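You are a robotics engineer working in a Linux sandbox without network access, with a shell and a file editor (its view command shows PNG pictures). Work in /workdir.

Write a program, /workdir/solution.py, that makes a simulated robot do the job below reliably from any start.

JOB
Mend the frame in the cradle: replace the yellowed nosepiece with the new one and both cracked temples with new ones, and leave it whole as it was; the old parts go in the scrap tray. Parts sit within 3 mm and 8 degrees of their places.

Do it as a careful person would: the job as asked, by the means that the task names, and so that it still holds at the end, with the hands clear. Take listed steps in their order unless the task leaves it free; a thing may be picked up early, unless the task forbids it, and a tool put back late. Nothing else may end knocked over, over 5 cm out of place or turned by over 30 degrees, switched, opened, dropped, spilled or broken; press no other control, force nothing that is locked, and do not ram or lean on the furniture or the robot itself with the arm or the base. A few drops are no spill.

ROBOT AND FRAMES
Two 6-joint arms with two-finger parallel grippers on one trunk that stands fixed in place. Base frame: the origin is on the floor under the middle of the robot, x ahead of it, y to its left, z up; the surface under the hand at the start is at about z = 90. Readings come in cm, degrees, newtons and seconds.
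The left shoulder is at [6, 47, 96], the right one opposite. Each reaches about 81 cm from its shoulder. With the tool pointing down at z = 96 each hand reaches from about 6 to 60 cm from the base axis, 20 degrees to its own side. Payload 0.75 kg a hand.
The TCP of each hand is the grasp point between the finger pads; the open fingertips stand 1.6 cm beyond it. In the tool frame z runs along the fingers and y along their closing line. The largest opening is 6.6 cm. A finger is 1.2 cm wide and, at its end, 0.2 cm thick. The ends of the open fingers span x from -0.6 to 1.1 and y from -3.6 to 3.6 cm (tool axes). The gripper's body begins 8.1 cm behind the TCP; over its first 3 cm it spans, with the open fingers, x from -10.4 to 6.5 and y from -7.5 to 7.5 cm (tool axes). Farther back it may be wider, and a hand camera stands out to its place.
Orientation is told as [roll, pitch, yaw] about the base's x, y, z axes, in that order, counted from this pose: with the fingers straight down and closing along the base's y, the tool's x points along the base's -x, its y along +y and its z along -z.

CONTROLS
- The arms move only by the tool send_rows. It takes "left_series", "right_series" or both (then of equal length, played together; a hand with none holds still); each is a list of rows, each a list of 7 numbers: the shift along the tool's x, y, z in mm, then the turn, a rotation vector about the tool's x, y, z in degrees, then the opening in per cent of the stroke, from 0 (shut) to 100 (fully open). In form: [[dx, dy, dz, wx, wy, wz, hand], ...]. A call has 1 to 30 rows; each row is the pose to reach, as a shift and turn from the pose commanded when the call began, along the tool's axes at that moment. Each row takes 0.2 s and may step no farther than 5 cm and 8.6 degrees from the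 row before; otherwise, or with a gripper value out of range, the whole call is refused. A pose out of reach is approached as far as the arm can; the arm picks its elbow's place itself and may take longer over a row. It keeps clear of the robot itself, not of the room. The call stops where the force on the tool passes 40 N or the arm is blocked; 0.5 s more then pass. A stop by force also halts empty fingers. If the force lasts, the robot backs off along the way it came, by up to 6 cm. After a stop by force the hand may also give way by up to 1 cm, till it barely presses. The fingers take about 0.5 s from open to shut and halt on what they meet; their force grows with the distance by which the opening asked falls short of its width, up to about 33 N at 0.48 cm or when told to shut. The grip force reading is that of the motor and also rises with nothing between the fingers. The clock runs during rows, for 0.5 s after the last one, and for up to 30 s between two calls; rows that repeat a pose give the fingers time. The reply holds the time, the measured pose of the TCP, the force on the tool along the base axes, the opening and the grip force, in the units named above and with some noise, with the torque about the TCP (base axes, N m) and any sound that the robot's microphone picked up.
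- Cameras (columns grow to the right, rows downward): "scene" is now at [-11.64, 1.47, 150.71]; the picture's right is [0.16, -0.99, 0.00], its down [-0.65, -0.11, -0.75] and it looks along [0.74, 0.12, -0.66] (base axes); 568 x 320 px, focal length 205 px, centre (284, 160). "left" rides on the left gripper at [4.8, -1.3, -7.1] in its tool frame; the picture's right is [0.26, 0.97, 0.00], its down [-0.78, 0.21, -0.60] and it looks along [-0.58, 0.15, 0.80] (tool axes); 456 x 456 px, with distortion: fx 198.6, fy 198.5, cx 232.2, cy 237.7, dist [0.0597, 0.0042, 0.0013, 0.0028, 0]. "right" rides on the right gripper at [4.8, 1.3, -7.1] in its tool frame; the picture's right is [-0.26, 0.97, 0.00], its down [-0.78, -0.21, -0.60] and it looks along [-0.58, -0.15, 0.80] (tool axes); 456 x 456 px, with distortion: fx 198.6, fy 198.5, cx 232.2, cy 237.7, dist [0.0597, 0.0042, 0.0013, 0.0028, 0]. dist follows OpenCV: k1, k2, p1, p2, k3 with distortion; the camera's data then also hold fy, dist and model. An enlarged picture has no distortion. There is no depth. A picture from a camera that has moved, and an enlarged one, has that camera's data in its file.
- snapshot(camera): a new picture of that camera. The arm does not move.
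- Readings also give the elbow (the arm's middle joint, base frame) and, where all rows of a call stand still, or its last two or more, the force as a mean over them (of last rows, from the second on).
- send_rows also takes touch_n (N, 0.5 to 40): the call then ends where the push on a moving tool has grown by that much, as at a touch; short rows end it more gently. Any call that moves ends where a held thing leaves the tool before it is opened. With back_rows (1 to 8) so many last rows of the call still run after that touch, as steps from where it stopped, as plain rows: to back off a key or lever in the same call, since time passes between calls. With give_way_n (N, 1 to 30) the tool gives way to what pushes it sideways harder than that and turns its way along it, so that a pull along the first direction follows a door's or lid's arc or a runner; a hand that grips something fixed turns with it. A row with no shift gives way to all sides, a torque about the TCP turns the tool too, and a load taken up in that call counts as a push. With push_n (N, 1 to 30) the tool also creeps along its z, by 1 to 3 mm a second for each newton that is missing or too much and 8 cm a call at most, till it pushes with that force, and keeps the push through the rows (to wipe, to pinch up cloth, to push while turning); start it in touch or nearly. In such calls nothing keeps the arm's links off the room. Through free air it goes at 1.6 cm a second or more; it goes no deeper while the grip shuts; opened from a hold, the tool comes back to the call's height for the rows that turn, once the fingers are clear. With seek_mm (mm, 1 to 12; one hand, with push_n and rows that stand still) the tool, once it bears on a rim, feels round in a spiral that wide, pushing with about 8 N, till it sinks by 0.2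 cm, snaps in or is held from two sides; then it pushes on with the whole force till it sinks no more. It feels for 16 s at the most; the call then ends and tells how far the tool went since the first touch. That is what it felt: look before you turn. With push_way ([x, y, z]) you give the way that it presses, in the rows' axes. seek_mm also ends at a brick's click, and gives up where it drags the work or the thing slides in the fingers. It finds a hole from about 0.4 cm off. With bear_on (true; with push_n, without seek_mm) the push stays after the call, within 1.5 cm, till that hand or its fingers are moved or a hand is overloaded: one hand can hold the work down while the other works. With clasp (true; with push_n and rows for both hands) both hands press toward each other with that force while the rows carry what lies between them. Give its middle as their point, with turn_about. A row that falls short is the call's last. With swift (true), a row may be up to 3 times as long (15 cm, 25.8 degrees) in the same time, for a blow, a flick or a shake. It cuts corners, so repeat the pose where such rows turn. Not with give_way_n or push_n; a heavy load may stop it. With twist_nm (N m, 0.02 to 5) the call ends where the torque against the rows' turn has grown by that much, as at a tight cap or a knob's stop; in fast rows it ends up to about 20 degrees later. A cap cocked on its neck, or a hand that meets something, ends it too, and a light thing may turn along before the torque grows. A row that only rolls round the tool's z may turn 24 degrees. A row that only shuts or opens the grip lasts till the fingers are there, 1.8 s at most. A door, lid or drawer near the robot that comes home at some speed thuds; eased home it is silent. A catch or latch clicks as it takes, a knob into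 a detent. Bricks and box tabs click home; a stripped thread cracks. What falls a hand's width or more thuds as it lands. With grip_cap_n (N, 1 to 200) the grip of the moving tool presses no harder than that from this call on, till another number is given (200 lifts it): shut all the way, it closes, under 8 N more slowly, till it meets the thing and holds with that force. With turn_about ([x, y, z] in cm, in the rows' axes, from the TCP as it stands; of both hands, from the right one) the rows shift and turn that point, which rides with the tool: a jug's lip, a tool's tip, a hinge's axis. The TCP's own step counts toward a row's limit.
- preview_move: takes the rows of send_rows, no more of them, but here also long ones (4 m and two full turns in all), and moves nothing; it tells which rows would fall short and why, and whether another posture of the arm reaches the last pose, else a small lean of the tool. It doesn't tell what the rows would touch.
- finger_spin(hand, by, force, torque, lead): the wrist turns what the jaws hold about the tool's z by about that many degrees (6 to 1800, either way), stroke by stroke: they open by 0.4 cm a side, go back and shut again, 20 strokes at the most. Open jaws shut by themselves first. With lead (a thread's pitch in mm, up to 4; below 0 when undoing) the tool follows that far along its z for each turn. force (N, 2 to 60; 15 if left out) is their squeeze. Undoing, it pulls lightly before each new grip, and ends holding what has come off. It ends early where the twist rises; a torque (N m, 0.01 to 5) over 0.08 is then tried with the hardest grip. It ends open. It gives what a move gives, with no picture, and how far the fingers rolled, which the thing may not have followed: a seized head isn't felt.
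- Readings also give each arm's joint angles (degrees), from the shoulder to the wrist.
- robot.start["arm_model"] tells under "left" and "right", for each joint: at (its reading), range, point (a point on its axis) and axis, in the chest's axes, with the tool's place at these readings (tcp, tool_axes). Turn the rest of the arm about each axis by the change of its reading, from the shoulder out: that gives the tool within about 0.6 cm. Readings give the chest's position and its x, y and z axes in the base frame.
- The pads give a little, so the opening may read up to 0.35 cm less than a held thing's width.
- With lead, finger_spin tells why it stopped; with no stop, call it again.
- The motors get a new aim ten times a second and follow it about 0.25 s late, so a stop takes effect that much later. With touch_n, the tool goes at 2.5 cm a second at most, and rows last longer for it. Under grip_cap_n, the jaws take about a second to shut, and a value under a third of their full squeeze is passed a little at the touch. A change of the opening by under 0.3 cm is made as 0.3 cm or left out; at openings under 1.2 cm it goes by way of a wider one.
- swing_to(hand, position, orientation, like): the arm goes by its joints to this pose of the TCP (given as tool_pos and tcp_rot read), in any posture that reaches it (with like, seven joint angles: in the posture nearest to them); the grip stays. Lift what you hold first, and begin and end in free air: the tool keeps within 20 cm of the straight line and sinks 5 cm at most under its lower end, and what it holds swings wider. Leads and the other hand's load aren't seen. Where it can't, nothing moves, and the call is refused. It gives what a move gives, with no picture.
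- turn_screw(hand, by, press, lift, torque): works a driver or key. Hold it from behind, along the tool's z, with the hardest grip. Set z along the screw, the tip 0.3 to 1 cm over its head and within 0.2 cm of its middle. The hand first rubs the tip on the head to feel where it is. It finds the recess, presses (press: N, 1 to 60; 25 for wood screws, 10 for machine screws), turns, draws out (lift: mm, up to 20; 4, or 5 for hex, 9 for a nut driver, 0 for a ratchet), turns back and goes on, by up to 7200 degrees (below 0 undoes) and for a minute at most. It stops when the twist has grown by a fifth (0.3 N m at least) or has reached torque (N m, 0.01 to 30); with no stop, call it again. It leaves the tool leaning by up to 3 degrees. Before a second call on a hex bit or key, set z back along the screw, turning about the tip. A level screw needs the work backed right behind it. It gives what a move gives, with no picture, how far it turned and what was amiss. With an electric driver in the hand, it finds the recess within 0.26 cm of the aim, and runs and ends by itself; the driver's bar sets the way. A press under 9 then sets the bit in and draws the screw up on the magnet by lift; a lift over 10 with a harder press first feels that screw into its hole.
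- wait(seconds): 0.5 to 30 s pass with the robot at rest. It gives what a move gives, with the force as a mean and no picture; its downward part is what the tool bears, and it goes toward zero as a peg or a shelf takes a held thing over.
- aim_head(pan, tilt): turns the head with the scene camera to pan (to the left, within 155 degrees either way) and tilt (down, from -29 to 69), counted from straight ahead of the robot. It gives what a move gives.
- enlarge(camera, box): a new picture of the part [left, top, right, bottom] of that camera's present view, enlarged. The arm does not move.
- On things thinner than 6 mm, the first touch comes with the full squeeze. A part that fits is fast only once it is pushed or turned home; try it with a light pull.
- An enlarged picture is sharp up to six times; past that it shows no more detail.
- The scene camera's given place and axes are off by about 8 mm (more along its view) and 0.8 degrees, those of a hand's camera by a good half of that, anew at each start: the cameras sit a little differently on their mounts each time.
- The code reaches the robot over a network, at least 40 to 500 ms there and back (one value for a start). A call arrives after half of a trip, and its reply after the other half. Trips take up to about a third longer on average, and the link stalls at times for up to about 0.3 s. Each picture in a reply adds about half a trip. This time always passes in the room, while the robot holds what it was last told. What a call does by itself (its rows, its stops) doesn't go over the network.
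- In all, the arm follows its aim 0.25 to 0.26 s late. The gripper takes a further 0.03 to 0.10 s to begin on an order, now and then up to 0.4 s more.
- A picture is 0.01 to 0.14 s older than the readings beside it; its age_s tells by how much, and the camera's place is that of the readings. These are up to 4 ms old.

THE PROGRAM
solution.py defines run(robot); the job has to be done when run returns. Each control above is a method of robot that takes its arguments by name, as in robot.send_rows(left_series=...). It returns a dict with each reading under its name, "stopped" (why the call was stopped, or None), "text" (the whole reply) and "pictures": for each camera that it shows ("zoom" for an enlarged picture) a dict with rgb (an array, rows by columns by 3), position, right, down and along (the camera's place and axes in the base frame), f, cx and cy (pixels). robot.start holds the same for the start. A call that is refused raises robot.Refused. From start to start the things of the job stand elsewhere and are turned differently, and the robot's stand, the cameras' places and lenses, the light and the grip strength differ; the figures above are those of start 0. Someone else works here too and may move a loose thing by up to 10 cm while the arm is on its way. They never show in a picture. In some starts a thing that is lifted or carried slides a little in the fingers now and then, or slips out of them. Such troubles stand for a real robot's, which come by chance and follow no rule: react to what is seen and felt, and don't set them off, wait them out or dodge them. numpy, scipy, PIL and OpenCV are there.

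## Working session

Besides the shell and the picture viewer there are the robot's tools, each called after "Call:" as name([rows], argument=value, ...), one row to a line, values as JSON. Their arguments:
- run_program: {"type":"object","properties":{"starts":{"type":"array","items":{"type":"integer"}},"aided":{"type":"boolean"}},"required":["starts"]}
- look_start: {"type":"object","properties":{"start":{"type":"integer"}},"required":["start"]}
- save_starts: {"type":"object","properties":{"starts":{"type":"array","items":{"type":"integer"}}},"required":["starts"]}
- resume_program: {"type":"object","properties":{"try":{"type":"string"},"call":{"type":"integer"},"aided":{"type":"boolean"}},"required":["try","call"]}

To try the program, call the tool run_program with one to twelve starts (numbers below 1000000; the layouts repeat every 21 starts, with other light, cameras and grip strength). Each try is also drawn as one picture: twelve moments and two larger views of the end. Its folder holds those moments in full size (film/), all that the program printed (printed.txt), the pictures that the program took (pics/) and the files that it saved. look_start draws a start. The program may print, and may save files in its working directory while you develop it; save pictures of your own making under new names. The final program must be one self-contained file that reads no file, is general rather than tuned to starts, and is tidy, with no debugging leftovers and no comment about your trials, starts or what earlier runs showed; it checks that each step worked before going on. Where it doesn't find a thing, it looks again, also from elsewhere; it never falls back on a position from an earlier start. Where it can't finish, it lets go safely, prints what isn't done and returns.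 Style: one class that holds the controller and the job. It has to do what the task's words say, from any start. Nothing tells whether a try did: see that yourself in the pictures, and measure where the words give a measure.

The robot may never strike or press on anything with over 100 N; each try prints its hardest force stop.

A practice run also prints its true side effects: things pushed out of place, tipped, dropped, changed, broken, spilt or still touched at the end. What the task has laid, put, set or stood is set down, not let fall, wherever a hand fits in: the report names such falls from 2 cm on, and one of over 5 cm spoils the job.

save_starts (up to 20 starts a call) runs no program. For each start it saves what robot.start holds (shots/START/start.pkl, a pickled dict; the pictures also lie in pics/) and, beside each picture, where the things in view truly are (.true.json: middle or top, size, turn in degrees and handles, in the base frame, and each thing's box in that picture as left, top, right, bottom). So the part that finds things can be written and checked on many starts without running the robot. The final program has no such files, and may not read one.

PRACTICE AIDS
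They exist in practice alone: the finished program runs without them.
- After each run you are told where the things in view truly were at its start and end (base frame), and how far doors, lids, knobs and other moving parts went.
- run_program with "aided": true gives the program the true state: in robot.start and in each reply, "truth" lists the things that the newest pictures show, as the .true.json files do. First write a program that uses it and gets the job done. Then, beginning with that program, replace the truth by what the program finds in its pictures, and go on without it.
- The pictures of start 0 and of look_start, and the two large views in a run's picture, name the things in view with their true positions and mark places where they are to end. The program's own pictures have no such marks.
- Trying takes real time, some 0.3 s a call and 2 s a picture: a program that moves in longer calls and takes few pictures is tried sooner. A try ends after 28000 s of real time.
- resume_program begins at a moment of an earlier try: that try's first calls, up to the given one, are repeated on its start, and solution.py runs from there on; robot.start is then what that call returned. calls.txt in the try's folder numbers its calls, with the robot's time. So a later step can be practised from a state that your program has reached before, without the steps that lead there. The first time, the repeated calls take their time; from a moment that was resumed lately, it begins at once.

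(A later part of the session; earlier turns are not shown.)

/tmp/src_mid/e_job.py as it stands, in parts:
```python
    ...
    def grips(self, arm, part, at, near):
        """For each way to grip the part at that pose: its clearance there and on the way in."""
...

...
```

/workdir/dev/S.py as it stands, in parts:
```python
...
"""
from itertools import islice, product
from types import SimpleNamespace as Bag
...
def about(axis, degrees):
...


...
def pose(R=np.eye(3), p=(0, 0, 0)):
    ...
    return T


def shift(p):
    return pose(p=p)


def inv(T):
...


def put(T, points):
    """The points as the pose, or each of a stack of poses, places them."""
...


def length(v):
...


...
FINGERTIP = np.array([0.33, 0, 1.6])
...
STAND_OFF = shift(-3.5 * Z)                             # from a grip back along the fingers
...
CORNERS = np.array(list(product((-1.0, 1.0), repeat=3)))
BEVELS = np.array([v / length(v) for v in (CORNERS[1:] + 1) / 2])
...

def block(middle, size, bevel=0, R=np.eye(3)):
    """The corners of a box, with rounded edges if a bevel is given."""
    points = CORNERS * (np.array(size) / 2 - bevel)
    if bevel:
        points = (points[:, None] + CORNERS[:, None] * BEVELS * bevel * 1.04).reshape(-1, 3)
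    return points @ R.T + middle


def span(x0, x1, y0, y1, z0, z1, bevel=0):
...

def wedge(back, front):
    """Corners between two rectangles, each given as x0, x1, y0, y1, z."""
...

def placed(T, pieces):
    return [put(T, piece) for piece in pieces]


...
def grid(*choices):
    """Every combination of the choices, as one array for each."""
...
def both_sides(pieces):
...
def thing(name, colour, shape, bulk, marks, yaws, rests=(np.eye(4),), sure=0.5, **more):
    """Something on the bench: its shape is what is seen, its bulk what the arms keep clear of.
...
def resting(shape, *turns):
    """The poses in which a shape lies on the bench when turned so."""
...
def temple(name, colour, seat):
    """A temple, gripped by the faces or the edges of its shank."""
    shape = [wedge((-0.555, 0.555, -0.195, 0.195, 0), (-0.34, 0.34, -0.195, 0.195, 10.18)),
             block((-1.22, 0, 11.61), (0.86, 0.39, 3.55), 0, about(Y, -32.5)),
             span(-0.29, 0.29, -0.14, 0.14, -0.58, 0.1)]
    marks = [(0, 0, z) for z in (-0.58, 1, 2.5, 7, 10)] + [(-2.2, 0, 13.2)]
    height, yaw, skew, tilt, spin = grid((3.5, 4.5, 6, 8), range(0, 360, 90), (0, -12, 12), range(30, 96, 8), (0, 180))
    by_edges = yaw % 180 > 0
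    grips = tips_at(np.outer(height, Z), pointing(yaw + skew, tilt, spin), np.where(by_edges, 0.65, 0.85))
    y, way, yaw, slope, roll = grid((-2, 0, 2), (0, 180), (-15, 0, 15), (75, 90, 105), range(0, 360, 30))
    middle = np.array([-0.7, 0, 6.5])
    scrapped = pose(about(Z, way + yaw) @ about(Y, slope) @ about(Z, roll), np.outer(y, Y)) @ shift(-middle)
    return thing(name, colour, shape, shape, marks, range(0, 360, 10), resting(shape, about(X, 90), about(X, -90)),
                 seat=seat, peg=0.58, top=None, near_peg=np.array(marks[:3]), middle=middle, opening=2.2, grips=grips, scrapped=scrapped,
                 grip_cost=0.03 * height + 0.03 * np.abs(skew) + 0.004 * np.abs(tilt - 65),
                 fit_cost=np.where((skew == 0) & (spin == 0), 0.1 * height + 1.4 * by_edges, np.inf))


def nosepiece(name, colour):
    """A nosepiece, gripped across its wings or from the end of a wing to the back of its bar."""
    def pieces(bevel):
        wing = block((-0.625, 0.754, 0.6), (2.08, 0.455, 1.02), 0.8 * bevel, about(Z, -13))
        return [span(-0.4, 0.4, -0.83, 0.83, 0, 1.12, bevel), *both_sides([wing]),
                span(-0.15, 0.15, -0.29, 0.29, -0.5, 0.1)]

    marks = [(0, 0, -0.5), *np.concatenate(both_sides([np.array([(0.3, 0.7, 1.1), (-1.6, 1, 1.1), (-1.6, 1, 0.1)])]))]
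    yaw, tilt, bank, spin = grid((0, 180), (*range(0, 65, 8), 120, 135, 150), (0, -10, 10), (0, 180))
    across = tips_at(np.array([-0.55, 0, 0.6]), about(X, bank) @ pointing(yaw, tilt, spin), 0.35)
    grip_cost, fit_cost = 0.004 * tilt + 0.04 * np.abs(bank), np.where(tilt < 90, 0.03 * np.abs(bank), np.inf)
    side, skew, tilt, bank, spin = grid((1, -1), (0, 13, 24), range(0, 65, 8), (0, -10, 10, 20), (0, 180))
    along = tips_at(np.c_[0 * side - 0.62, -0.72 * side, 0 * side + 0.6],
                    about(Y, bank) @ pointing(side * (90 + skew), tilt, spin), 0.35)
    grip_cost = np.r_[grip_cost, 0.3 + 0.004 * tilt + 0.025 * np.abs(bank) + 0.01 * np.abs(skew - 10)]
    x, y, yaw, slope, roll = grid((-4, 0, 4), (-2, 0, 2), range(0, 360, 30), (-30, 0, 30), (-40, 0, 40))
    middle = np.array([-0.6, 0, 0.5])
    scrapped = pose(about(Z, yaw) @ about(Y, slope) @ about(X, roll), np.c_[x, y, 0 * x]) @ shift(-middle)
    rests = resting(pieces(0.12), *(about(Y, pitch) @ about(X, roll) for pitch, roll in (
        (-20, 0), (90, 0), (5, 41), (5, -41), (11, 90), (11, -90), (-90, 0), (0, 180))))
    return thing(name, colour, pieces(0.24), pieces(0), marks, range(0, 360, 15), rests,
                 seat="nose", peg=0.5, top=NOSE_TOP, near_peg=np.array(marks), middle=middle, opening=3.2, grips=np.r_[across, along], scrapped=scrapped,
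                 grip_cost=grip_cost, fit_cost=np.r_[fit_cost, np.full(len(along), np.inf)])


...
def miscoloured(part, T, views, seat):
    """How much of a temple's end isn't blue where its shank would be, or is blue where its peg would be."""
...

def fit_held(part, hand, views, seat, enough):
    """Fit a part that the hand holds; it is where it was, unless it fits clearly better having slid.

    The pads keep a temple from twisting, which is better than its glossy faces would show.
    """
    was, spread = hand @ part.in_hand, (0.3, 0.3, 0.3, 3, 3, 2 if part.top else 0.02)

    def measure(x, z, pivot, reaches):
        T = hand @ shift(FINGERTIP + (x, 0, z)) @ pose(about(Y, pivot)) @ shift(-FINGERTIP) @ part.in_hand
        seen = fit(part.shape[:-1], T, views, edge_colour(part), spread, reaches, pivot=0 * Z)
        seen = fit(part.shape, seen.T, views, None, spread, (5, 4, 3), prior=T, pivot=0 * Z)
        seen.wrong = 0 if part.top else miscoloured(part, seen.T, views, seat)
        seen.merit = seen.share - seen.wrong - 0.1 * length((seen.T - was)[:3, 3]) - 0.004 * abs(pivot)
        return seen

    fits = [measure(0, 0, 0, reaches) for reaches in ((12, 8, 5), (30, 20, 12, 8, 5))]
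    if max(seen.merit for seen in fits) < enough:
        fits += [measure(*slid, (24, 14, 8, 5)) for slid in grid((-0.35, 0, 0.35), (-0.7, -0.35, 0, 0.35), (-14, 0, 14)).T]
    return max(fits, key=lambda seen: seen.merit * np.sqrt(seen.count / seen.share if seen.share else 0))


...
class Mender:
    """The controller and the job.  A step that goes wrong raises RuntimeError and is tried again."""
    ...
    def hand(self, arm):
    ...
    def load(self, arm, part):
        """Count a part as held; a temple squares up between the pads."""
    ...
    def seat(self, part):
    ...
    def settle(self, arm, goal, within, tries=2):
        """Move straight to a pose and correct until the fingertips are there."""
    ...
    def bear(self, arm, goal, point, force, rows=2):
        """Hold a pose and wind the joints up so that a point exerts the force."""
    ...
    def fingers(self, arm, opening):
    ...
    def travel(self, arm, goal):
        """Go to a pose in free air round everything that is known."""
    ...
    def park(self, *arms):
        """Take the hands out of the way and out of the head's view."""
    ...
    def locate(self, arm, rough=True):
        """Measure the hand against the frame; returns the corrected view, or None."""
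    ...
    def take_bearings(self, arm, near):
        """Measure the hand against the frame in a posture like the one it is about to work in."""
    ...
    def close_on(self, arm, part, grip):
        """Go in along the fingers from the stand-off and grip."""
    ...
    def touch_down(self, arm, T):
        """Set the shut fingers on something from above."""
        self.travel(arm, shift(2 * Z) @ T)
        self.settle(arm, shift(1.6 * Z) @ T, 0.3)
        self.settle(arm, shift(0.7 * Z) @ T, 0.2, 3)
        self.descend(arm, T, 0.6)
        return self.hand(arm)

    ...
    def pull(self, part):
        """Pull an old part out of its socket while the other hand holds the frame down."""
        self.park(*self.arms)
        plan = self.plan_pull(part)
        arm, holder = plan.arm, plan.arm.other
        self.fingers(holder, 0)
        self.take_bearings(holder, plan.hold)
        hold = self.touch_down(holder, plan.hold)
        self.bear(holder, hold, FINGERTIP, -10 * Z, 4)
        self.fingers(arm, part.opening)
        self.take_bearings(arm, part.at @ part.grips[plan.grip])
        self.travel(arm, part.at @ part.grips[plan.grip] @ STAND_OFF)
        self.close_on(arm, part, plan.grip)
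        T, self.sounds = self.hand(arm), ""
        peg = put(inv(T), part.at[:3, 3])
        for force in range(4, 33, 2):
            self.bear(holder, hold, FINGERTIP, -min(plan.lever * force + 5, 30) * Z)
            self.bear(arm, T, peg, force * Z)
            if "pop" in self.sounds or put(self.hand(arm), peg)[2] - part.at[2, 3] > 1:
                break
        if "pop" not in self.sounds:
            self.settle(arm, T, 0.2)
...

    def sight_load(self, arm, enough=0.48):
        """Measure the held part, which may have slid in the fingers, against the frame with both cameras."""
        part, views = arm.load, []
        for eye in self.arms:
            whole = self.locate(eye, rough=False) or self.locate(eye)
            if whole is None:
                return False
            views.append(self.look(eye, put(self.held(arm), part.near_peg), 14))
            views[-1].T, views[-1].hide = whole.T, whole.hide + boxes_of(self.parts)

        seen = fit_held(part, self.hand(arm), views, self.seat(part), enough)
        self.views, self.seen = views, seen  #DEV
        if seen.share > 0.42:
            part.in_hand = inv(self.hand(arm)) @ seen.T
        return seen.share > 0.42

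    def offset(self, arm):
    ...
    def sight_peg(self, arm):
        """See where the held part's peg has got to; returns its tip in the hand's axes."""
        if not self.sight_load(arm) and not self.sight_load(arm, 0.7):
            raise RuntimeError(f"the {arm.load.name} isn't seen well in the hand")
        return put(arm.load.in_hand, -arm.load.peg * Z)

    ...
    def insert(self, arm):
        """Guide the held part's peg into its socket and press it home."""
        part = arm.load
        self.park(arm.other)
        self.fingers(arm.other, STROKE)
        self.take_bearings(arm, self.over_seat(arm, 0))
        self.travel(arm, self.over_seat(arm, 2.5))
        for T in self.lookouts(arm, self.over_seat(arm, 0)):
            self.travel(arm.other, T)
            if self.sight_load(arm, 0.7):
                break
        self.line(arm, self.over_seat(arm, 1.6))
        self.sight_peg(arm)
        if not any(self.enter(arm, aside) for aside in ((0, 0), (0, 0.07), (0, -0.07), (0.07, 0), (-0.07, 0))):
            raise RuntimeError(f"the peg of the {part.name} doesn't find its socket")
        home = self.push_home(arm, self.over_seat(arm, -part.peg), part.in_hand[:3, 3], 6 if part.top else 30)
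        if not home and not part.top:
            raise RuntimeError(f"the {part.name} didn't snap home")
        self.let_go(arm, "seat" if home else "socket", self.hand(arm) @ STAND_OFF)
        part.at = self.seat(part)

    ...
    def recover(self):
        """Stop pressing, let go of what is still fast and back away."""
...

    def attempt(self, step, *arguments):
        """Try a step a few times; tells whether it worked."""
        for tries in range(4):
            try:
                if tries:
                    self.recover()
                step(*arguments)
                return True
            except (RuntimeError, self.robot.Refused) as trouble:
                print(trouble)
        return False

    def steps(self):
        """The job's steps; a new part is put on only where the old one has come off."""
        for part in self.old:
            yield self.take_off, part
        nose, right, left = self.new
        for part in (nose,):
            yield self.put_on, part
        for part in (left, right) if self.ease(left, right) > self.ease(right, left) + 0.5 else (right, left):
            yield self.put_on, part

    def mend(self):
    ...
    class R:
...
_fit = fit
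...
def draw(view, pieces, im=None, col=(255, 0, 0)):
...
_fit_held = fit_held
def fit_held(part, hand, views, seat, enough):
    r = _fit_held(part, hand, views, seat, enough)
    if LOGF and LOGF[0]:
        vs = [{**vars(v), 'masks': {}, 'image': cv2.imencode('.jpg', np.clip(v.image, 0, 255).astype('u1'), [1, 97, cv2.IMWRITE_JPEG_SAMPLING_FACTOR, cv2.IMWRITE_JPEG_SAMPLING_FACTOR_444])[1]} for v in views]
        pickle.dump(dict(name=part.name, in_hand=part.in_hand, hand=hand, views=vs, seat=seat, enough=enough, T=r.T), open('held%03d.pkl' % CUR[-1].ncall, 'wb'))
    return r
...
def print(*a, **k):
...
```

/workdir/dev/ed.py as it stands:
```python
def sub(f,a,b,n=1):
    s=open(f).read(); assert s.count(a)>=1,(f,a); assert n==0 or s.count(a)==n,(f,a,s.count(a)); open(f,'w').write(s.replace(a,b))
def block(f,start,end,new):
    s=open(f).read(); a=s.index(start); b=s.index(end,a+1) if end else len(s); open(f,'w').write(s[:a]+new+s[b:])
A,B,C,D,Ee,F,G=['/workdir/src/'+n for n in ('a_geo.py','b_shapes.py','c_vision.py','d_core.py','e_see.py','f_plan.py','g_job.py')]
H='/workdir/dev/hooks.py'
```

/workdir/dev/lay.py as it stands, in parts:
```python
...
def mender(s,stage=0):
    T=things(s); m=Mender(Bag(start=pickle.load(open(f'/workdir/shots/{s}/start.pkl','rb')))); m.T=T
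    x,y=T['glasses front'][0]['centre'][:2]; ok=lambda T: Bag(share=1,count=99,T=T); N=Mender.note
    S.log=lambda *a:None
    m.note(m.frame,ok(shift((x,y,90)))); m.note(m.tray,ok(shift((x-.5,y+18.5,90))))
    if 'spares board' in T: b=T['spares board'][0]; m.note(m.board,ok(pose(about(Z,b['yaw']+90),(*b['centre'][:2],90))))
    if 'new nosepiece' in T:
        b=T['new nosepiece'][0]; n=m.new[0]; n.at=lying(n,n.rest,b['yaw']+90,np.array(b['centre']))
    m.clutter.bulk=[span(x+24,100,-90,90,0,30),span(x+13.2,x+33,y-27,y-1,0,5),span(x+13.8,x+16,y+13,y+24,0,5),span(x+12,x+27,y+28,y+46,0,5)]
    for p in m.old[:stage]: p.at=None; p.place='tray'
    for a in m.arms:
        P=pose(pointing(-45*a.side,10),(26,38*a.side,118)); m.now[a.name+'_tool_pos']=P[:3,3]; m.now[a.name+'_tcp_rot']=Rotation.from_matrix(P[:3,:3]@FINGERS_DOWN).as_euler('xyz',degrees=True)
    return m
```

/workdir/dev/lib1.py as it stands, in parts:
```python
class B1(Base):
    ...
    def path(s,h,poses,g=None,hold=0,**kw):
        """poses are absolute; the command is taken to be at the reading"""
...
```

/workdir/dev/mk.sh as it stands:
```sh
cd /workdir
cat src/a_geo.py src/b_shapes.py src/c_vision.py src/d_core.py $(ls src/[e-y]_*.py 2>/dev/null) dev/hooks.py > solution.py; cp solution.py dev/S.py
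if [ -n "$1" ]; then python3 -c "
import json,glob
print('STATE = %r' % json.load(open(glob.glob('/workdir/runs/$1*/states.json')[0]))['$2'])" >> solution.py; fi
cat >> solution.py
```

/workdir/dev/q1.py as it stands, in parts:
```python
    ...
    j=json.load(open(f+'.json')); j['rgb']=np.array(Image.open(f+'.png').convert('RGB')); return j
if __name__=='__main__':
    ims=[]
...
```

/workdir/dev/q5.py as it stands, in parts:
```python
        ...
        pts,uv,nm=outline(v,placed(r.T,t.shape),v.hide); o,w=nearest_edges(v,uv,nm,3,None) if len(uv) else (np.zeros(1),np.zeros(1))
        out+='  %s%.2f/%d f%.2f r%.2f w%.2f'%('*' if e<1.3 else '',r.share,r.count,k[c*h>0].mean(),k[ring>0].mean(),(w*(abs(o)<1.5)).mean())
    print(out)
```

View /tmp/m.png

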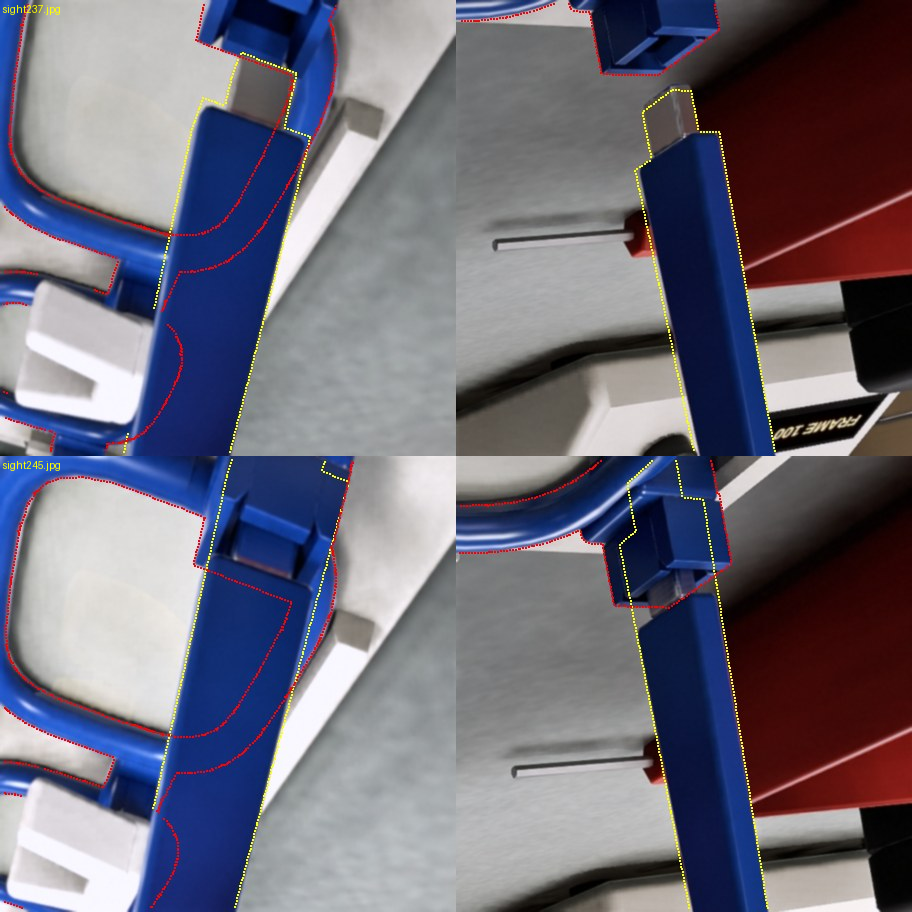

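```bash
cd /workdir; python3 - <<'E'
import sys; sys.path.insert(0,'dev')
from ed import *
sub(C,"was, spread = hand @ part.in_hand, (0.3, 0.3, 0.3, 3, 3, 2 if part.top else 0.02)","was, spread = hand @ part.in_hand, (0.3, 0.3, 0.3, 3, 3, 2) if part.top else (0.3, 0.3, 0.08, 3, 3, 0.02)")
sub(C,'''        seen.merit = seen.share - seen.wrong - 0.1 * length((seen.T - was)[:3, 3]) - 0.004 * abs(pivot)
''','''        sunk = max(seat[2, 3] - seen.T[2, 3] - 0.1, 0)
        seen.merit = seen.share - seen.wrong - sunk - 0.1 * length((seen.T - was)[:3, 3]) - 0.004 * abs(pivot)
''')
E
bash dev/mk.sh </dev/null; cd dev; cat > hh.py <<'E'
from lay import *
P={'new nosepiece':nosepiece('n','white'),'t':temple('t','blue','left')}
def loadh(f):
    d=pickle.load(open(f,'rb')); p=P.get(d['name'],P['t']); p.in_hand=d['in_hand']
    vs=[Bag(**{**v,'image':cv2.imdecode(v['image'],1).astype('f4')}) for v in d['views']]
    return d,p,vs
def off(d,p,T): return put(inv(d['seat'])@T,-p.peg*Z)
if __name__=='__main__':
    n=0
    for f in sorted(sum([glob.glob(f'/workdir/runs/{r}*/held*.pkl') for r in sys.argv[1:]],[])):
        d,p,vs=loadh(f)
        if p.top: continue
        r=S._fit_held(p,d['hand'],vs,d['seat'],d['enough']); n+=1
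        a,b,w=off(d,p,d['T']),off(d,p,r.T),off(d,p,d['hand']@d['in_hand'])
        if length(a-b)>0.07 or abs(b[2]-w[2])>0.25: print(f[14:-4],'was',w,'old',a,'new',b,'%.2f w%.2f'%(r.share,r.wrong),flush=True)
    print(n)
E
time python3 hh.py 040 038
```

```text
038_start66/held217 was [ 0.85 -0.37  2.47] old [ 0.79 -0.19  2.63] new [ 0.79 -0.2   2.54] 0.76 w0.07
038_start66/held359 was [-0.08 -0.06 -0.44] old [-0.05 -0.15 -1.32] new [-0.04 -0.12 -0.64] 0.44 w0.04
038_start71/held237 was [ 0.06  0.01 -0.39] old [ 0.01 -0.01 -1.23] new [ 0.06 -0.01 -0.38] 0.52 w0.07
040_start64/held262 was [-0.07  0.05  0.92] old [-0.17  0.06  0.96] new [-0.32  0.08  0.99] 0.70 w0.16
040_start64/held274 was [-0.03 -0.05 -0.4 ] old [ 0.02 -0.04 -1.23] new [-0.01  0.   -0.39] 0.54 w0.08
040_start64/held324 was [-0.15 -0.1  -0.42] old [-0.09 -0.19 -1.14] new [-0.08 -0.01  0.1 ] 0.59 w0.20
040_start67/held245 was [ 0.05 -0.06 -0.31] old [ 0.07  0.07 -1.32] new [ 0.09  0.03 -0.26] 0.49 w0.09
040_start67/held265 was [ 0.27 -0.24  2.19] old [ 0.38 -0.65  3.19] new [ 0.42 -0.93  3.03] 0.41 w0.12
040_start67/held288 was [ 0.11 -0.01 -0.1 ] old [ 0.08 -0.01 -1.42] new [ 0.15  0.02 -0.16] 0.56 w0.14
040_start67/held314 was [ 0.17 -0.12  2.37] old [ 0.35 -0.96  3.2 ] new [ 0.18 -0.12  3.  ] 0.50 w0.52
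040_start67/held319 was [ 0.22 -0.18  2.38] old [ 0.22 -0.21  2.91] new [ 0.22 -0.2   2.97] 0.59 w0.54
040_start67/held324 was [-0.    0.06  1.63] old [-0.01  0.17  2.38] new [-0.    0.17  2.38] 0.58 w0.05
040_start67/held365 was [ 0.05 -0.19  2.52] old [-0.3  -0.26  2.8 ] new [-0.3  -0.26  2.8 ] 0.79 w0.16
040_start75/held267 was [-0.07 -0.02 -0.47] old [-0.05  0.03 -0.39] new [-0.28  0.06 -0.38] 0.61 w0.10
040_start75/held295 was [0.14 0.22 2.64] old [0.12 0.28 3.11] new [0.11 0.28 3.12] 0.84 w0.06
040_start76/held302 was [ 0.14 -0.2   2.46] old [-0.03 -0.27  2.84] new [-0.04 -0.26  2.86] 0.73 w0.13
040_start77/held283 was [-0.01 -0.17  2.25] old [-0.3  -0.28  1.92] new [-0.3  -0.28  1.93] 0.63 w0.12
040_start81/held261 was [ 0.01 -0.07 -0.37] old [-0.05 -0.04 -1.35] new [ 0.02 -0.02 -0.28] 0.53 w0.09
040_start81/held280 was [-0.1   0.08  2.15] old [ 0.04 -0.97  2.85] new [ 0.06 -1.06  2.82] 0.47 w0.34
040_start81/held285 was [0.11 0.01 1.9 ] old [-0.    0.69  2.29] new [-0.    0.69  2.29] 0.57 w0.05
040_start81/held298 was [-0.05  0.03 -0.42] old [-0.08  0.04 -1.53] new [-0.    0.04 -0.41] 0.53 w0.05
040_start81/held317 was [ 0.05 -0.04  2.39] old [ 0.16 -1.05  3.14] new [-0.03 -0.27  3.03] 0.46 w0.40
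040_start81/held322 was [0.06 0.04 1.61] old [-0.05  0.72  2.13] new [-0.02  0.73  2.13] 0.48 w0.04
115
real	1m1.820s
user	1m1.386s
sys	0m0.225s
```

```bash
cd /workdir/dev; cat > hv.py <<'E'
from hh import *
rows=[]
for f in sys.argv[1:]:
    d,p,vs=loadh(glob.glob(f'/workdir/runs/{f}.pkl')[0]); r=S._fit_held(p,d['hand'],vs,d['seat'],d['enough'])
    rows.append(np.concatenate([draw(v,placed(r.T,p.shape),draw(v,placed(d['hand']@d['in_hand'],p.shape),None,(255,0,0)),(255,255,0)) for v in vs],1))
im=Image.fromarray(np.concatenate(rows)); im.resize((int(im.width*.85),int(im.height*.85))).save('/tmp/m.png')
E
python3 hv.py 040_start64/held262 040_start75/held267 040_start64/held324
```

```text
(no output)
```

View /tmp/m.png

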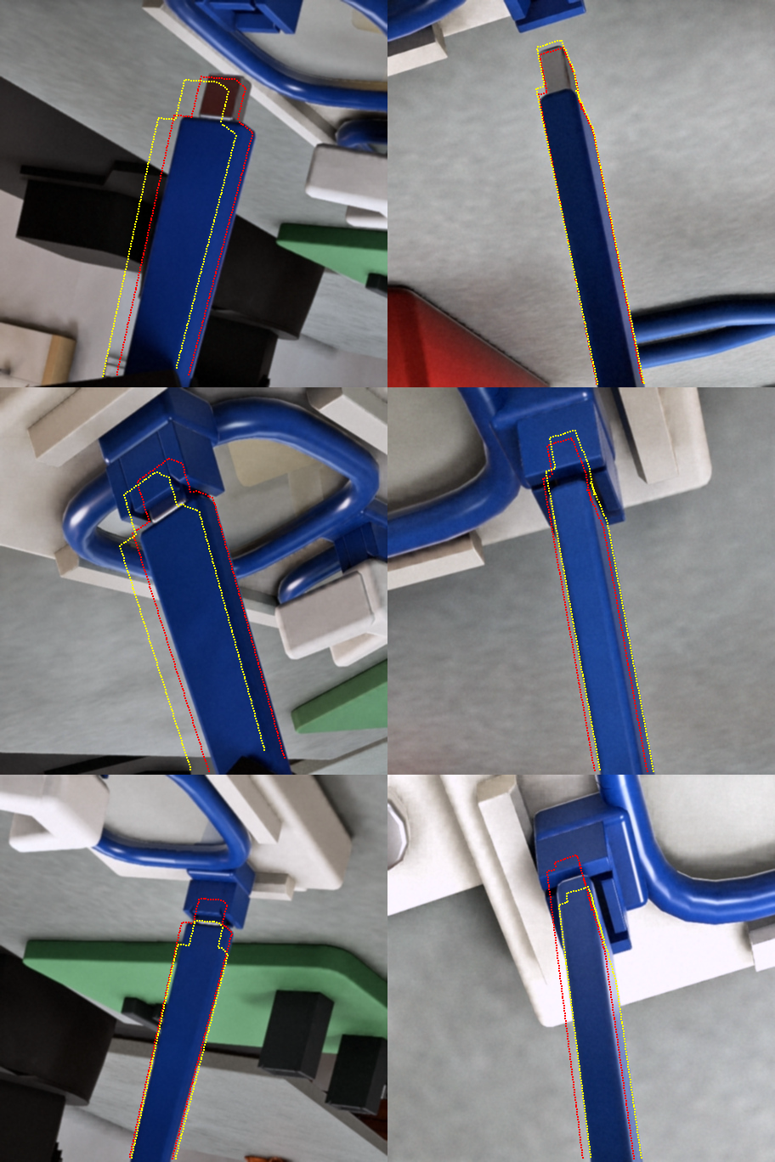

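```bash
cd /workdir/dev; cat > h2.py <<'E'
from hh import *
for f in sys.argv[1:]:
    d,p,vs=loadh(glob.glob(f'/workdir/runs/{f}.pkl')[0]); print(f,d['enough'],[v.f for v in vs])
    was=d['hand']@d['in_hand']; sp=(0.3,0.3,0.08,3,3,0.02)
    for reaches in ((12,8,5),(30,20,12,8,5)):
        a=S._fit(p.shape[:-1],was,vs,'blue',sp,reaches,pivot=0*Z); b=S._fit(p.shape,a.T,vs,None,sp,(5,4,3),prior=was,pivot=0*Z)
        per=[S._fit(p.shape,b.T,[v],None,(.001,)*6,(3,)) for v in vs]
        print('  ',off(d,p,a.T),'%.2f'%a.share,off(d,p,b.T),'%.2f %d'%(b.share,b.count),'w%.2f'%miscoloured(p,b.T,vs,d['seat']),[(round(q.share,2),q.count) for q in per])
    r=S._fit_held(p,d['hand'],vs,d['seat'],d['enough']); per=[S._fit(p.shape,r.T,[v],None,(.001,)*6,(3,)) for v in vs]; print('  final',off(d,p,r.T),r.share,r.merit,[(round(q.share,2),q.count) for q in per])
E
python3 h2.py 040_start64/held262 040_start75/held267 040_start64/held324
```

```text
040_start64/held262 0.48 [1195.2, 979.4]
   [-0.02  0.04  0.92] 0.62 [0.02 0.04 0.85] 0.54 223 w0.08 [(np.float64(0.43), np.int64(86)), (np.float64(0.64), np.int64(137))]
   [-0.02  0.04  0.92] 0.63 [0.02 0.04 0.85] 0.54 223 w0.08 [(np.float64(0.43), np.int64(87)), (np.float64(0.64), np.int64(137))]
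  final [-0.32  0.08  0.99] 0.6995192307692307 0.5169958486610918 [(np.float64(0.5), np.int64(98)), (np.float64(0.9), np.int64(197))]
040_start75/held267 0.48 [1198.9, 1045.5]
   [-0.05  0.03 -0.39] 0.49 [-0.05  0.03 -0.41] 0.50 208 w0.06 [(np.float64(0.49), np.int64(100)), (np.float64(0.55), np.int64(114))]
   [-0.05  0.03 -0.39] 0.49 [-0.05  0.03 -0.41] 0.50 206 w0.06 [(np.float64(0.49), np.int64(100)), (np.float64(0.54), np.int64(113))]
  final [-0.28  0.06 -0.38] 0.6142506142506142 0.48823043174223457 [(np.float64(0.48), np.int64(92)), (np.float64(0.75), np.int64(163))]
040_start64/held324 0.48 [1196.4, 1207.6]
   [-0.1  -0.17 -0.43] 0.31 [-0.1  -0.15 -0.44] 0.35 124 w0.06 [(np.float64(0.41), np.int64(69)), (np.float64(0.26), np.int64(49))]
   [-0.1  -0.17 -0.43] 0.31 [-0.1  -0.15 -0.43] 0.33 117 w0.07 [(np.float64(0.41), np.int64(70)), (np.float64(0.23), np.int64(44))]
  final [-0.08 -0.01  0.1 ] 0.5934718100890207 0.344953300008126 [(np.float64(0.36), np.int64(56)), (np.float64(0.81), np.int64(149))]
```

```bash
cd /workdir/dev; cat > h3.py <<'E'
from hh import *
data=[]
for f in sorted(sum([glob.glob(f'/workdir/runs/{r}*/held*.pkl') for r in ('040','038')],[])):
    d,p,vs=loadh(f)
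    if p.top: continue
    a,w=off(d,p,d['T']),off(d,p,d['hand']@d['in_hand'])
    if length(a-w)<0.2 and a[2]>0.3: data.append((d['T'],vs))
data=data[::2]; print(len(data))
def shape(w0,w1,t,r,px,py,pl,pr,z0=0):
    c=wedge((-w0+r,w0-r,-t+r,t-r,z0+r),(-w1+r,w1-r,-t+r,t-r,10.18))
    sh=(c[:,None]+CORNERS[:,None]*BEVELS*r*1.04).reshape(-1,3)
    return [sh,P['t'].shape[1],span(-px,px,-py,py,-pl,0.2,pr)]
def score(v):
    s=shape(*v); return np.mean([S._fit(s,T,vs,None,(0.3,0.3,0.3,3,3,0.02),(6,4,3),pivot=0*Z).share for T,vs in data])
v=np.array([.555,.34,.195,0.001,.29,.14,.58,0.001]); best=score(v); print(best)
for r in (.04,.08,.12,.16):
    u=v.copy(); u[3]=r; print(r,score(u),flush=True)
v[3]=.08; best=score(v)
for step in (.03,.015,.008):
    for rep in range(2):
        for i in range(8):
            for s in (1,-1):
                u=v.copy(); u[i]+=s*step
                if u[i]<=0: continue
                q=score(u)
                if q>best: v,best=u,q; break
    print(step,v.round(3).tolist(),best,flush=True)
E
time python3 h3.py
```

```text
27
0.6551370911884221
0.04 0.6965220992811839
0.08 0.7107372618598841
0.12 0.6724662048795722
0.16 0.606077693143915
0.03 [0.555, 0.28, 0.195, 0.05, 0.29, 0.14, 0.61, 0.001] 0.7464124254846115
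0.015 [0.555, 0.28, 0.21, 0.08, 0.305, 0.14, 0.61, 0.031] 0.888524834087419
0.008 [0.555, 0.288, 0.21, 0.08, 0.305, 0.148, 0.618, 0.047] 0.8991216976051022
real	0m26.340s
user	0m26.251s
sys	0m0.134s
```

```bash
cd /workdir/dev; cat > h4.py <<'E'
from hh import *
data=[]
for f in sorted(sum([glob.glob(f'/workdir/runs/{r}*/held*.pkl') for r in ('040','038')],[])):
    d,p,vs=loadh(f)
    if not p.top: continue
    a,w=off(d,p,d['T']),off(d,p,d['hand']@d['in_hand'])
    if length(a-w)<0.25 and a[2]>0.3: data.append((d['T'],vs))
print(len(data))
def shape(bx,by,h,br,wx,wy,wz,lx,ly,lz,ang,wr,px,py,pl,pr):
    wing=block((wx,wy,wz),(lx,ly,lz),min(wr,ly/2-.005),about(Z,ang*100))
    return [span(-bx,bx,-by,by,0,h,br),*both_sides([wing]),span(-px,px,-py,py,-pl,.2,pr)]
def score(v,soft=True):
    s=shape(*v); r=[S._fit(s,T,vs,None,(0.3,0.3,0.3,3,3,2),(6,4,3),pivot=0*Z) for T,vs in data]
    return np.mean([q.share+q.crispness for q in r]) if soft else np.array([q.share for q in r])
v=np.array([.4,.83,1.12,.24,-.625,.754,.6,2.08,.455,1.02,-.13,.192,.15,.29,.5,.001]); best=score(v); print(best,score(v,False))
for step in (.04,.02,.01):
    for rep in range(3):
        for i in range(len(v)):
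            for s in (1,-1):
                u=v.copy(); u[i]+=s*step
                if u[15]<=0: continue
                q=score(u)
                if q>best: v,best=u,q; break
    print(step,v.round(3).tolist(),best,flush=True)
print(score(v,False))
E
time python3 h4.py
```

```text
29
1.0910699392852685 [0.72 0.58 0.67 0.76 0.44 0.64 0.65 0.56 0.64 0.69 0.62 0.65 0.59 0.78 0.76 0.61 0.57 0.63 0.57 0.72 0.76 0.59 0.77 0.76 0.46 0.74 0.5  0.6  0.58]
0.04 [0.4, 0.83, 1.12, 0.24, -0.625, 0.754, 0.6, 2.08, 0.455, 1.02, -0.13, 0.192, 0.11, 0.29, 0.5, 0.001] 1.1067697032444297
0.02 [0.4, 0.81, 1.12, 0.22, -0.625, 0.754, 0.6, 2.1, 0.455, 1.02, -0.13, 0.192, 0.13, 0.29, 0.48, 0.001] 1.1466789606847099
0.01 [0.4, 0.81, 1.12, 0.22, -0.625, 0.754, 0.6, 2.1, 0.445, 1.02, -0.13, 0.192, 0.13, 0.29, 0.48, 0.001] 1.1537614240471379
[0.78 0.57 0.72 0.8  0.57 0.69 0.77 0.53 0.68 0.8  0.64 0.63 0.61 0.83 0.79 0.62 0.68 0.67 0.63 0.77 0.82 0.6  0.77 0.83 0.44 0.78 0.54 0.57 0.55]
real	1m27.823s
user	1m27.182s
sys	0m0.168s
```

```bash
cd /workdir; python3 - <<'E'
import sys; sys.path.insert(0,'dev')
from ed import *
block(A,'def block(middle','def placed(','''def rounded(corners, bevel):
    """Points on a box whose edges are rounded."""
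    return (corners[:, None] + CORNERS[:, None] * (BEVELS * 1.04 - 1) * bevel).reshape(-1, 3) if bevel else corners


def block(middle, size, bevel=0, R=np.eye(3)):
    """The corners of a box."""
    return rounded(CORNERS * size / 2, bevel) @ R.T + middle


def span(x0, x1, y0, y1, z0, z1, bevel=0):
    low, high = np.array([x0, y0, z0]), np.array([x1, y1, z1])
    return block((low + high) / 2, high - low, bevel)


def wedge(back, front, bevel=0):
    """Corners between two rectangles, each given as x0, x1, y0, y1, z."""
    return rounded(np.array([(r[i], r[2 + j], r[4]) for i in (0, 1) for j in (0, 1) for r in (back, front)]), bevel)


''')
block(B,'    shape = [wedge((-0.555','    height, yaw, skew','''    def pieces(bevel):
        return [wedge((-0.555, 0.555, -0.21, 0.21, 0), (-0.3, 0.3, -0.21, 0.21, 10.18), bevel),
                block((-1.22, 0, 11.61), (0.86, 0.42, 3.55), bevel, about(Y, -32.5)),
                span(-0.3, 0.3, -0.15, 0.15, -0.61, 0.2, bevel / 2)]

    marks = [(0, 0, z) for z in (-0.6, 1, 2.5, 7, 10)] + [(-2.2, 0, 13.2)]
''')
sub(B,"thing(name, colour, shape, shape, marks, range(0, 360, 10), resting(shape, about(X, 90), about(X, -90)),\n                 seat=seat, peg=0.58,","thing(name, colour, pieces(0.08), pieces(0), marks, range(0, 360, 10), resting(pieces(0), about(X, 90), about(X, -90)),\n                 seat=seat, peg=0.6,")
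sub(B,"(2.08, 0.455, 1.02), 0.8 * bevel","(2.1, 0.45, 1.02), 0.87 * bevel")
sub(B,"span(-0.4, 0.4, -0.83, 0.83, 0, 1.12, bevel)","span(-0.4, 0.4, -0.81, 0.81, 0, 1.12, bevel)")
sub(B,"span(-0.15, 0.15, -0.29, 0.29, -0.5, 0.1)]","span(-0.135, 0.135, -0.29, 0.29, -0.49, 0.1)]")
sub(B,"pieces(0.24), pieces(0)","pieces(0.22), pieces(0)")
E
bash dev/mk.sh </dev/null; cd dev; sed -i 's/if length(a-b)>0.07 or abs(b\[2\]-w\[2\])>0.25:/SH.append(r.share)\n        if length(a-b)>0.12 or r.share<0.62 or r.wrong>0.12:/; s/    n=0$/    n=0; SH=[]/; s/    print(n)/    print(n,np.mean(SH))/' hh.py; python3 hh.py 040 038
```

```text
038_start66/held359 was [-0.08 -0.06 -0.46] old [-0.06 -0.15 -1.34] new [-0.04 -0.11 -0.44] 0.57 w0.05
038_start70/held273 was [ 0.07  0.03 -0.29] old [ 0.07  0.05 -0.25] new [ 0.05  0.03 -0.24] 0.81 w0.13
038_start71/held237 was [ 0.06  0.01 -0.41] old [ 0.01 -0.01 -1.25] new [ 0.05 -0.   -0.42] 0.70 w0.07
038_start71/held296 was [-0.05  0.02 -0.33] old [-0.06  0.03 -0.2 ] new [-0.03  0.02 -0.27] 0.87 w0.12
040_start64/held262 was [-0.07  0.05  0.9 ] old [-0.17  0.06  0.94] new [0.02 0.03 0.86] 0.86 w0.04
040_start64/held274 was [-0.02 -0.05 -0.42] old [ 0.02 -0.04 -1.25] new [ 0.02 -0.01 -0.44] 0.83 w0.08
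040_start64/held324 was [-0.15 -0.1  -0.44] old [-0.09 -0.2  -1.16] new [-0.04 -0.08 -0.44] 0.64 w0.09
040_start67/held245 was [ 0.05 -0.06 -0.33] old [ 0.07  0.07 -1.34] new [ 0.07  0.04 -0.32] 0.65 w0.10
040_start67/held288 was [ 0.11 -0.01 -0.12] old [ 0.08 -0.01 -1.44] new [ 0.1  -0.02 -0.13] 0.68 w0.14
040_start67/held314 was [ 0.17 -0.12  2.35] old [ 0.35 -0.96  3.18] new [ 0.19 -0.14  2.99] 0.59 w0.52
040_start67/held319 was [ 0.22 -0.18  2.36] old [ 0.22 -0.21  2.89] new [ 0.23 -0.2   3.08] 0.63 w0.50
040_start67/held336 was [-0.05  0.08 -0.2 ] old [ 0.02  0.07 -0.2 ] new [ 0.02  0.07 -0.22] 0.74 w0.13
040_start67/held365 was [ 0.05 -0.19  2.5 ] old [-0.3  -0.26  2.78] new [-0.12 -0.23  2.63] 0.82 w0.16
040_start67/held375 was [-0.04  0.06  0.5 ] old [-0.03  0.07  0.53] new [-0.05  0.08  0.5 ] 0.87 w0.14
040_start73/held240 was [ 0.07 -0.03 -0.41] old [-0.02  0.01 -0.34] new [ 0.01 -0.01 -0.38] 0.61 w0.07
040_start75/held313 was [ 0.1   0.13 -0.14] old [ 0.05  0.11 -0.11] new [ 0.07  0.1  -0.12] 0.91 w0.12
040_start76/held312 was [0.   0.09 0.56] old [0.06 0.02 0.55] new [0.05 0.01 0.58] 0.96 w0.14
040_start76/held319 was [-0.06 -0.07 -0.39] old [-0.06 -0.   -0.38] new [-0.05 -0.01 -0.39] 0.92 w0.14
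040_start77/held255 was [ 0.01 -0.02 -0.36] old [ 0.01 -0.02 -0.24] new [ 0.01 -0.01 -0.32] 0.86 w0.14
040_start81/held261 was [ 0.01 -0.07 -0.39] old [-0.05 -0.04 -1.37] new [-0.01 -0.02 -0.32] 0.72 w0.10
040_start81/held280 was [-0.1   0.08  2.13] old [ 0.04 -0.97  2.83] new [-0.06 -0.31  2.48] 0.59 w0.57
040_start81/held298 was [-0.05  0.03 -0.44] old [-0.08  0.04 -1.55] new [-0.03  0.04 -0.45] 0.69 w0.06
040_start81/held317 was [ 0.05 -0.04  2.37] old [ 0.16 -1.05  3.12] new [ 0.02 -0.33  2.85] 0.66 w0.49
115 0.854220635106828
```

```bash
cd /workdir; python3 - <<'E'
import sys; sys.path.insert(0,'dev')
from ed import *
sub(C,'''    def measure(x, z, pivot, reaches):
        T = hand @ shift(FINGERTIP + (x, 0, z)) @ pose(about(Y, pivot)) @ shift(-FINGERTIP) @ part.in_hand
''','''    def measure(up, across, pivot, reaches):
        T = hand @ shift(FINGERTIP) @ pose(about(Y, pivot)) @ shift(-FINGERTIP) @ part.in_hand
        T = shift(up * T[:3, 2] + across * np.cross(T[:3, 2], hand[:3, 1])) @ T
''')
sub(C,"grid((-0.35, 0, 0.35), (-0.7, -0.35, 0, 0.35), (-14, 0, 14)).T]","grid(np.arange(-0.8, 1.3, 0.4), (-0.35, 0, 0.35), (-14, 0, 14)).T]")
sub(G,'''        if seen.share > 0.42:
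            part.in_hand = inv(self.hand(arm)) @ seen.T
        return seen.share > 0.42
''','''        if seen.share - seen.wrong < 0.42:
            return False
        part.in_hand = inv(self.hand(arm)) @ seen.T
        return True
''')
sub(G,"def sight_load(self, arm, enough=0.48):","def sight_load(self, arm, enough=0.5):")
E
bash dev/mk.sh </dev/null; cd dev; sed -i "s/d\['seat'\],d\['enough'\])/d['seat'],max(d['enough'],.5))/; s/if length(a-b)>0.12 or r.share<0.62 or r.wrong>0.12:/if length(w-b)>0.3 or r.share-r.wrong<0.56:/; s/if p.top: continue/pass/" hh.py; python3 hh.py 040
```

```text
040_start64/held188 was [ 0.21 -0.1   1.8 ] old [ 0.25 -0.2   1.84] new [ 0.22 -0.13  1.83] 0.55 w0.00
040_start64/held252 was [ 0.45 -0.28  2.29] old [ 0.38 -0.09  2.54] new [ 0.4  -0.09  2.55] 0.98 w0.05
040_start64/held303 was [ 0.25 -0.05  2.36] old [-0.19  0.02  2.55] new [-0.2   0.01  2.49] 0.92 w0.11
040_start64/held324 was [-0.15 -0.1  -0.44] old [-0.09 -0.2  -1.16] new [-0.04 -0.08 -0.44] 0.64 w0.09
040_start67/held165 was [-0.1  -0.14  2.76] old [-0.27 -0.28  2.82] new [-0.04 -0.15  2.76] 0.51 w0.00
040_start67/held170 was [0.09 0.01 1.56] old [0.14 0.17 1.58] new [0.33 0.21 1.6 ] 0.74 w0.00
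040_start67/held245 was [ 0.05 -0.06 -0.33] old [ 0.07  0.07 -1.34] new [ 0.07  0.04 -0.32] 0.65 w0.10
040_start67/held265 was [ 0.27 -0.24  2.17] old [ 0.38 -0.65  3.17] new [ 0.39 -0.64  3.14] 0.83 w0.04
040_start67/held288 was [ 0.11 -0.01 -0.12] old [ 0.08 -0.01 -1.44] new [ 0.1  -0.02 -0.13] 0.68 w0.14
040_start67/held314 was [ 0.17 -0.12  2.35] old [ 0.35 -0.96  3.18] new [ 0.2  -0.15  3.66] 0.81 w0.04
040_start67/held319 was [ 0.22 -0.18  2.36] old [ 0.22 -0.21  2.89] new [ 0.24 -0.19  3.7 ] 0.88 w0.03
040_start67/held324 was [-0.    0.06  1.61] old [-0.01  0.17  2.36] new [-0.01  0.17  2.38] 0.84 w0.02
040_start73/held240 was [ 0.07 -0.03 -0.41] old [-0.02  0.01 -0.34] new [ 0.01 -0.01 -0.38] 0.61 w0.07
040_start75/held295 was [0.14 0.22 2.62] old [0.12 0.28 3.09] new [0.11 0.27 3.11] 0.86 w0.03
040_start76/held179 was [0.14 0.07 2.55] old [0.18 0.22 2.67] new [0.19 0.22 2.65] 0.43 w0.00
040_start76/held184 was [0.13 0.1  2.56] old [-0.18  0.3   2.87] new [0.23 0.22 2.64] 0.45 w0.00
040_start76/held189 was [0.06 0.02 1.38] old [ 0.46 -0.16  1.2 ] new [ 0.44 -0.16  1.19] 0.77 w0.00
040_start76/held252 was [0.21 0.35 2.67] old [-0.41  0.26  2.58] new [-0.45  0.27  2.6 ] 0.89 w0.04
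040_start76/held302 was [ 0.14 -0.2   2.44] old [-0.03 -0.27  2.82] new [-0.02 -0.27  2.82] 0.87 w0.11
040_start77/held169 was [-0.11 -0.13  2.22] old [-0.1  -0.05  2.16] new [-0.07 -0.22  2.19] 0.49 w0.00
040_start77/held174 was [ 0.01 -0.15  1.85] old [-0.3  -0.07  1.84] new [ 0.08 -0.14  1.87] 0.53 w0.00
040_start77/held179 was [0.19 0.22 0.59] old [0.5  0.16 0.64] new [0.52 0.17 0.64] 0.67 w0.00
040_start77/held238 was [0.01 0.05 2.16] old [-0.3  -0.09  2.15] new [-0.3  -0.09  2.17] 0.94 w0.06
040_start77/held283 was [-0.01 -0.17  2.23] old [-0.3  -0.28  1.9 ] new [-0.29 -0.27  1.91] 0.96 w0.12
040_start81/held194 was [ 0.02 -0.04  0.66] old [-0.15 -0.1   0.5 ] new [-0.16 -0.08  0.5 ] 0.54 w0.00
040_start81/held244 was [0.27 0.23 2.46] old [0.26 0.48 2.67] new [0.25 0.47 2.68] 0.90 w0.02
040_start81/held280 was [-0.1   0.08  2.13] old [ 0.04 -0.97  2.83] new [-0.09 -0.31  3.15] 0.90 w0.05
040_start81/held285 was [0.11 0.01 1.88] old [-0.    0.69  2.27] new [-0.01  0.69  2.29] 0.75 w0.01
040_start81/held317 was [ 0.05 -0.04  2.37] old [ 0.16 -1.05  3.12] new [ 0.   -0.29  3.54] 0.74 w0.02
040_start81/held322 was [0.06 0.04 1.59] old [-0.05  0.73  2.11] new [-0.04  0.72  2.11] 0.76 w0.02
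104 0.7935616703842375
```

```bash
cd /workdir/dev; cat > h5.py <<'E'
from hh import *
n=0
for f in sorted(sum([glob.glob(f'/workdir/runs/{r}*/held*.pkl') for r in sys.argv[1:]],[])):
    d,p,vs=loadh(f); a=S._fit_held(p,d['hand'],vs,d['seat'],.5)
    if a.merit>.68: continue
    r=S._fit_held(p,d['hand'],vs,d['seat'],.9); n+=1
    if length(off(d,p,a.T)-off(d,p,r.T))>.07: print(f[14:-4],d['name'][4:8],off(d,p,a.T),'%.2f w%.2f'%(a.share,a.wrong),'->',off(d,p,r.T),'%.2f w%.2f'%(r.share,r.wrong),flush=True)
print(n)
E
time python3 h5.py 040 038
```

```text
038_start71/held158 nose [ 0.08 -0.14  2.19] 0.56 w0.00 -> [0.06 0.09 2.2 ] 0.57 w0.00
040_start75/held295 righ [0.11 0.28 2.73] 0.77 w0.24 -> [0.11 0.27 3.11] 0.86 w0.03
040_start77/held193 nose [-0.02 -0.01 -0.35] 0.60 w0.00 -> [-0.09  0.02 -0.53] 0.62 w0.00
040_start77/held283 left [-0.29 -0.27  2.21] 0.76 w0.16 -> [-0.29 -0.27  1.91] 0.96 w0.12
040_start81/held189 nose [0.04 0.08 1.73] 0.57 w0.00 -> [-0.28 -0.05  1.82] 0.64 w0.00
040_start81/held194 nose [-0.16 -0.08  0.5 ] 0.54 w0.00 -> [-0.4  -0.24  0.58] 0.71 w0.00
040_start81/held201 nose [ 0.16  0.03 -0.19] 0.61 w0.00 -> [-0.1  -0.11 -0.11] 0.72 w0.00
53
real	1m53.900s
user	1m53.457s
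sys	0m0.171s
```

```bash
cd /workdir; python3 - <<'E'
import sys; sys.path.insert(0,'dev')
from ed import *
sub(C,"def fit_held(part, hand, views, seat, enough):","def fit_held(part, hand, views, seat):")
sub(C,"for seen in fits) < enough:","for seen in fits) < 0.66:")
sub(G,"def sight_load(self, arm, enough=0.5):","def sight_load(self, arm):")
sub(G,"self.seat(part), enough)","self.seat(part))")
sub(G,"if not self.sight_load(arm) and not self.sight_load(arm, 0.7):","if not any(self.sight_load(arm) for _ in range(2)):")
sub(G,"if self.sight_load(arm, 0.7):","if self.sight_load(arm):")
sub(H,"def fit_held(part, hand, views, seat, enough):\n    r = _fit_held(part, hand, views, seat, enough)","def fit_held(part, hand, views, seat):\n    r = _fit_held(part, hand, views, seat)")
sub(H,"enough=enough, ","")
block(G,"        arm, holder = plan.arm, plan.arm.other\n","        self.close_on(arm, part, plan.grip)\n        T, self.sounds",'''        arm, holder, grip = plan.arm, plan.arm.other, part.at @ part.grips[plan.grip]
        self.fingers(arm, part.opening)
        self.take_bearings(arm, grip)
        self.park(arm)
        self.fingers(holder, 0)
        self.take_bearings(holder, plan.hold)
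        hold = self.touch_down(holder, plan.hold)
        self.bear(holder, hold, FINGERTIP, -10 * Z, 4)
        self.travel(arm, grip @ STAND_OFF)
        self.locate(arm, rough=False)
''')
sub(G,'''        self.travel(arm, shift(2 * Z) @ T)
        self.settle(arm, shift(1.6 * Z) @ T, 0.3)
        self.settle(arm, shift(0.7 * Z) @ T, 0.2, 3)
''','''        self.travel(arm, shift(2.3 * Z) @ T)
        self.settle(arm, shift(1.7 * Z) @ T, 0.3)
        self.settle(arm, shift(0.9 * Z) @ T, 0.2, 3)
''')
block(G,"    def attempt(self, step","    def steps(self)",'''    def attempt(self, step, *arguments):
        """Try a step a few times; tells whether it worked."""
        for _ in range(4):
            try:
                step(*arguments)
                return True
            except (RuntimeError, self.robot.Refused) as trouble:
                print(trouble)
            with suppress(RuntimeError, self.robot.Refused):
                self.recover()
        return False

''')
sub(A,"from itertools import","from contextlib import suppress\nfrom itertools import")
E
sed -i "s/,max(d\['enough'\],.5))/)/; s/,d\['enough'\])/)/" dev/hh.py dev/hv.py; cat dev/rep.py
bash dev/mk.sh <<'E'
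def test(robot): Mender(robot).mend()
E
```

```text
import sys,glob,re
for r in sys.argv[1:]:
  for d in sorted(glob.glob(f'/workdir/runs/{int(r):03d}*')):
    try: L=open(d+'/log.txt').read().split('\n')
    except: print(d,'no log'); continue
    out=[];n=0;f=None;lastf={}
    for i,l in enumerate(L):
        w=l.split()
        if not w: continue
        if w[0]=='PULL': out.append('|pull:%s,lv%s'%(l.split('(')[0].split()[-1][0],re.search(r'lever (\S+)',l)[1]))
        if w[0]=='sight': n+=1
        if w[0]=='gripped': out.append('g'+w[2])
        if 'heard' in l:
            nxt=next((x.split() for x in L[i+1:i+4] if x.split()[:1]==['bear']),None)
            out.append(l.split('heard: ')[1].replace(' ','')+('@%s'%nxt[3] if nxt and nxt[1]==w[1] else '#'+w[1]))
        if 'stopped' in l and 'changed by as much' not in l: out.append('[STOP#%s %s]'%(w[1],l.split('): ')[-1][:48].replace('the force on the tool passed its limit at','')))
        if w[0]=='!!': out.append('[!! '+l[3:70]+']')
        if w[0]=='MARK':
            k=re.sub(r'\d','',w[1])
            if k=='insert': out.append('ins(%d)#%s'%(n,w[3])); n=0
            if k=='lay_aside': out.append('aside')
            if k=='pick': out.append('|pick#'+w[3])
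            if k=='end': out.append('END %s calls cpu %s'%(w[3],w[-1]))
        if w[0]=='note' and 'False' in l: out.append('(no %s#%s)'%(l.split(' False')[0].split()[-1],w[1]))
        if w[0]=='let' and ' tray ' in l: out.append('drop%.1f'%(float(w[-1])-90.4))
    print(d.split('/')[-1],' '.join(out))
```

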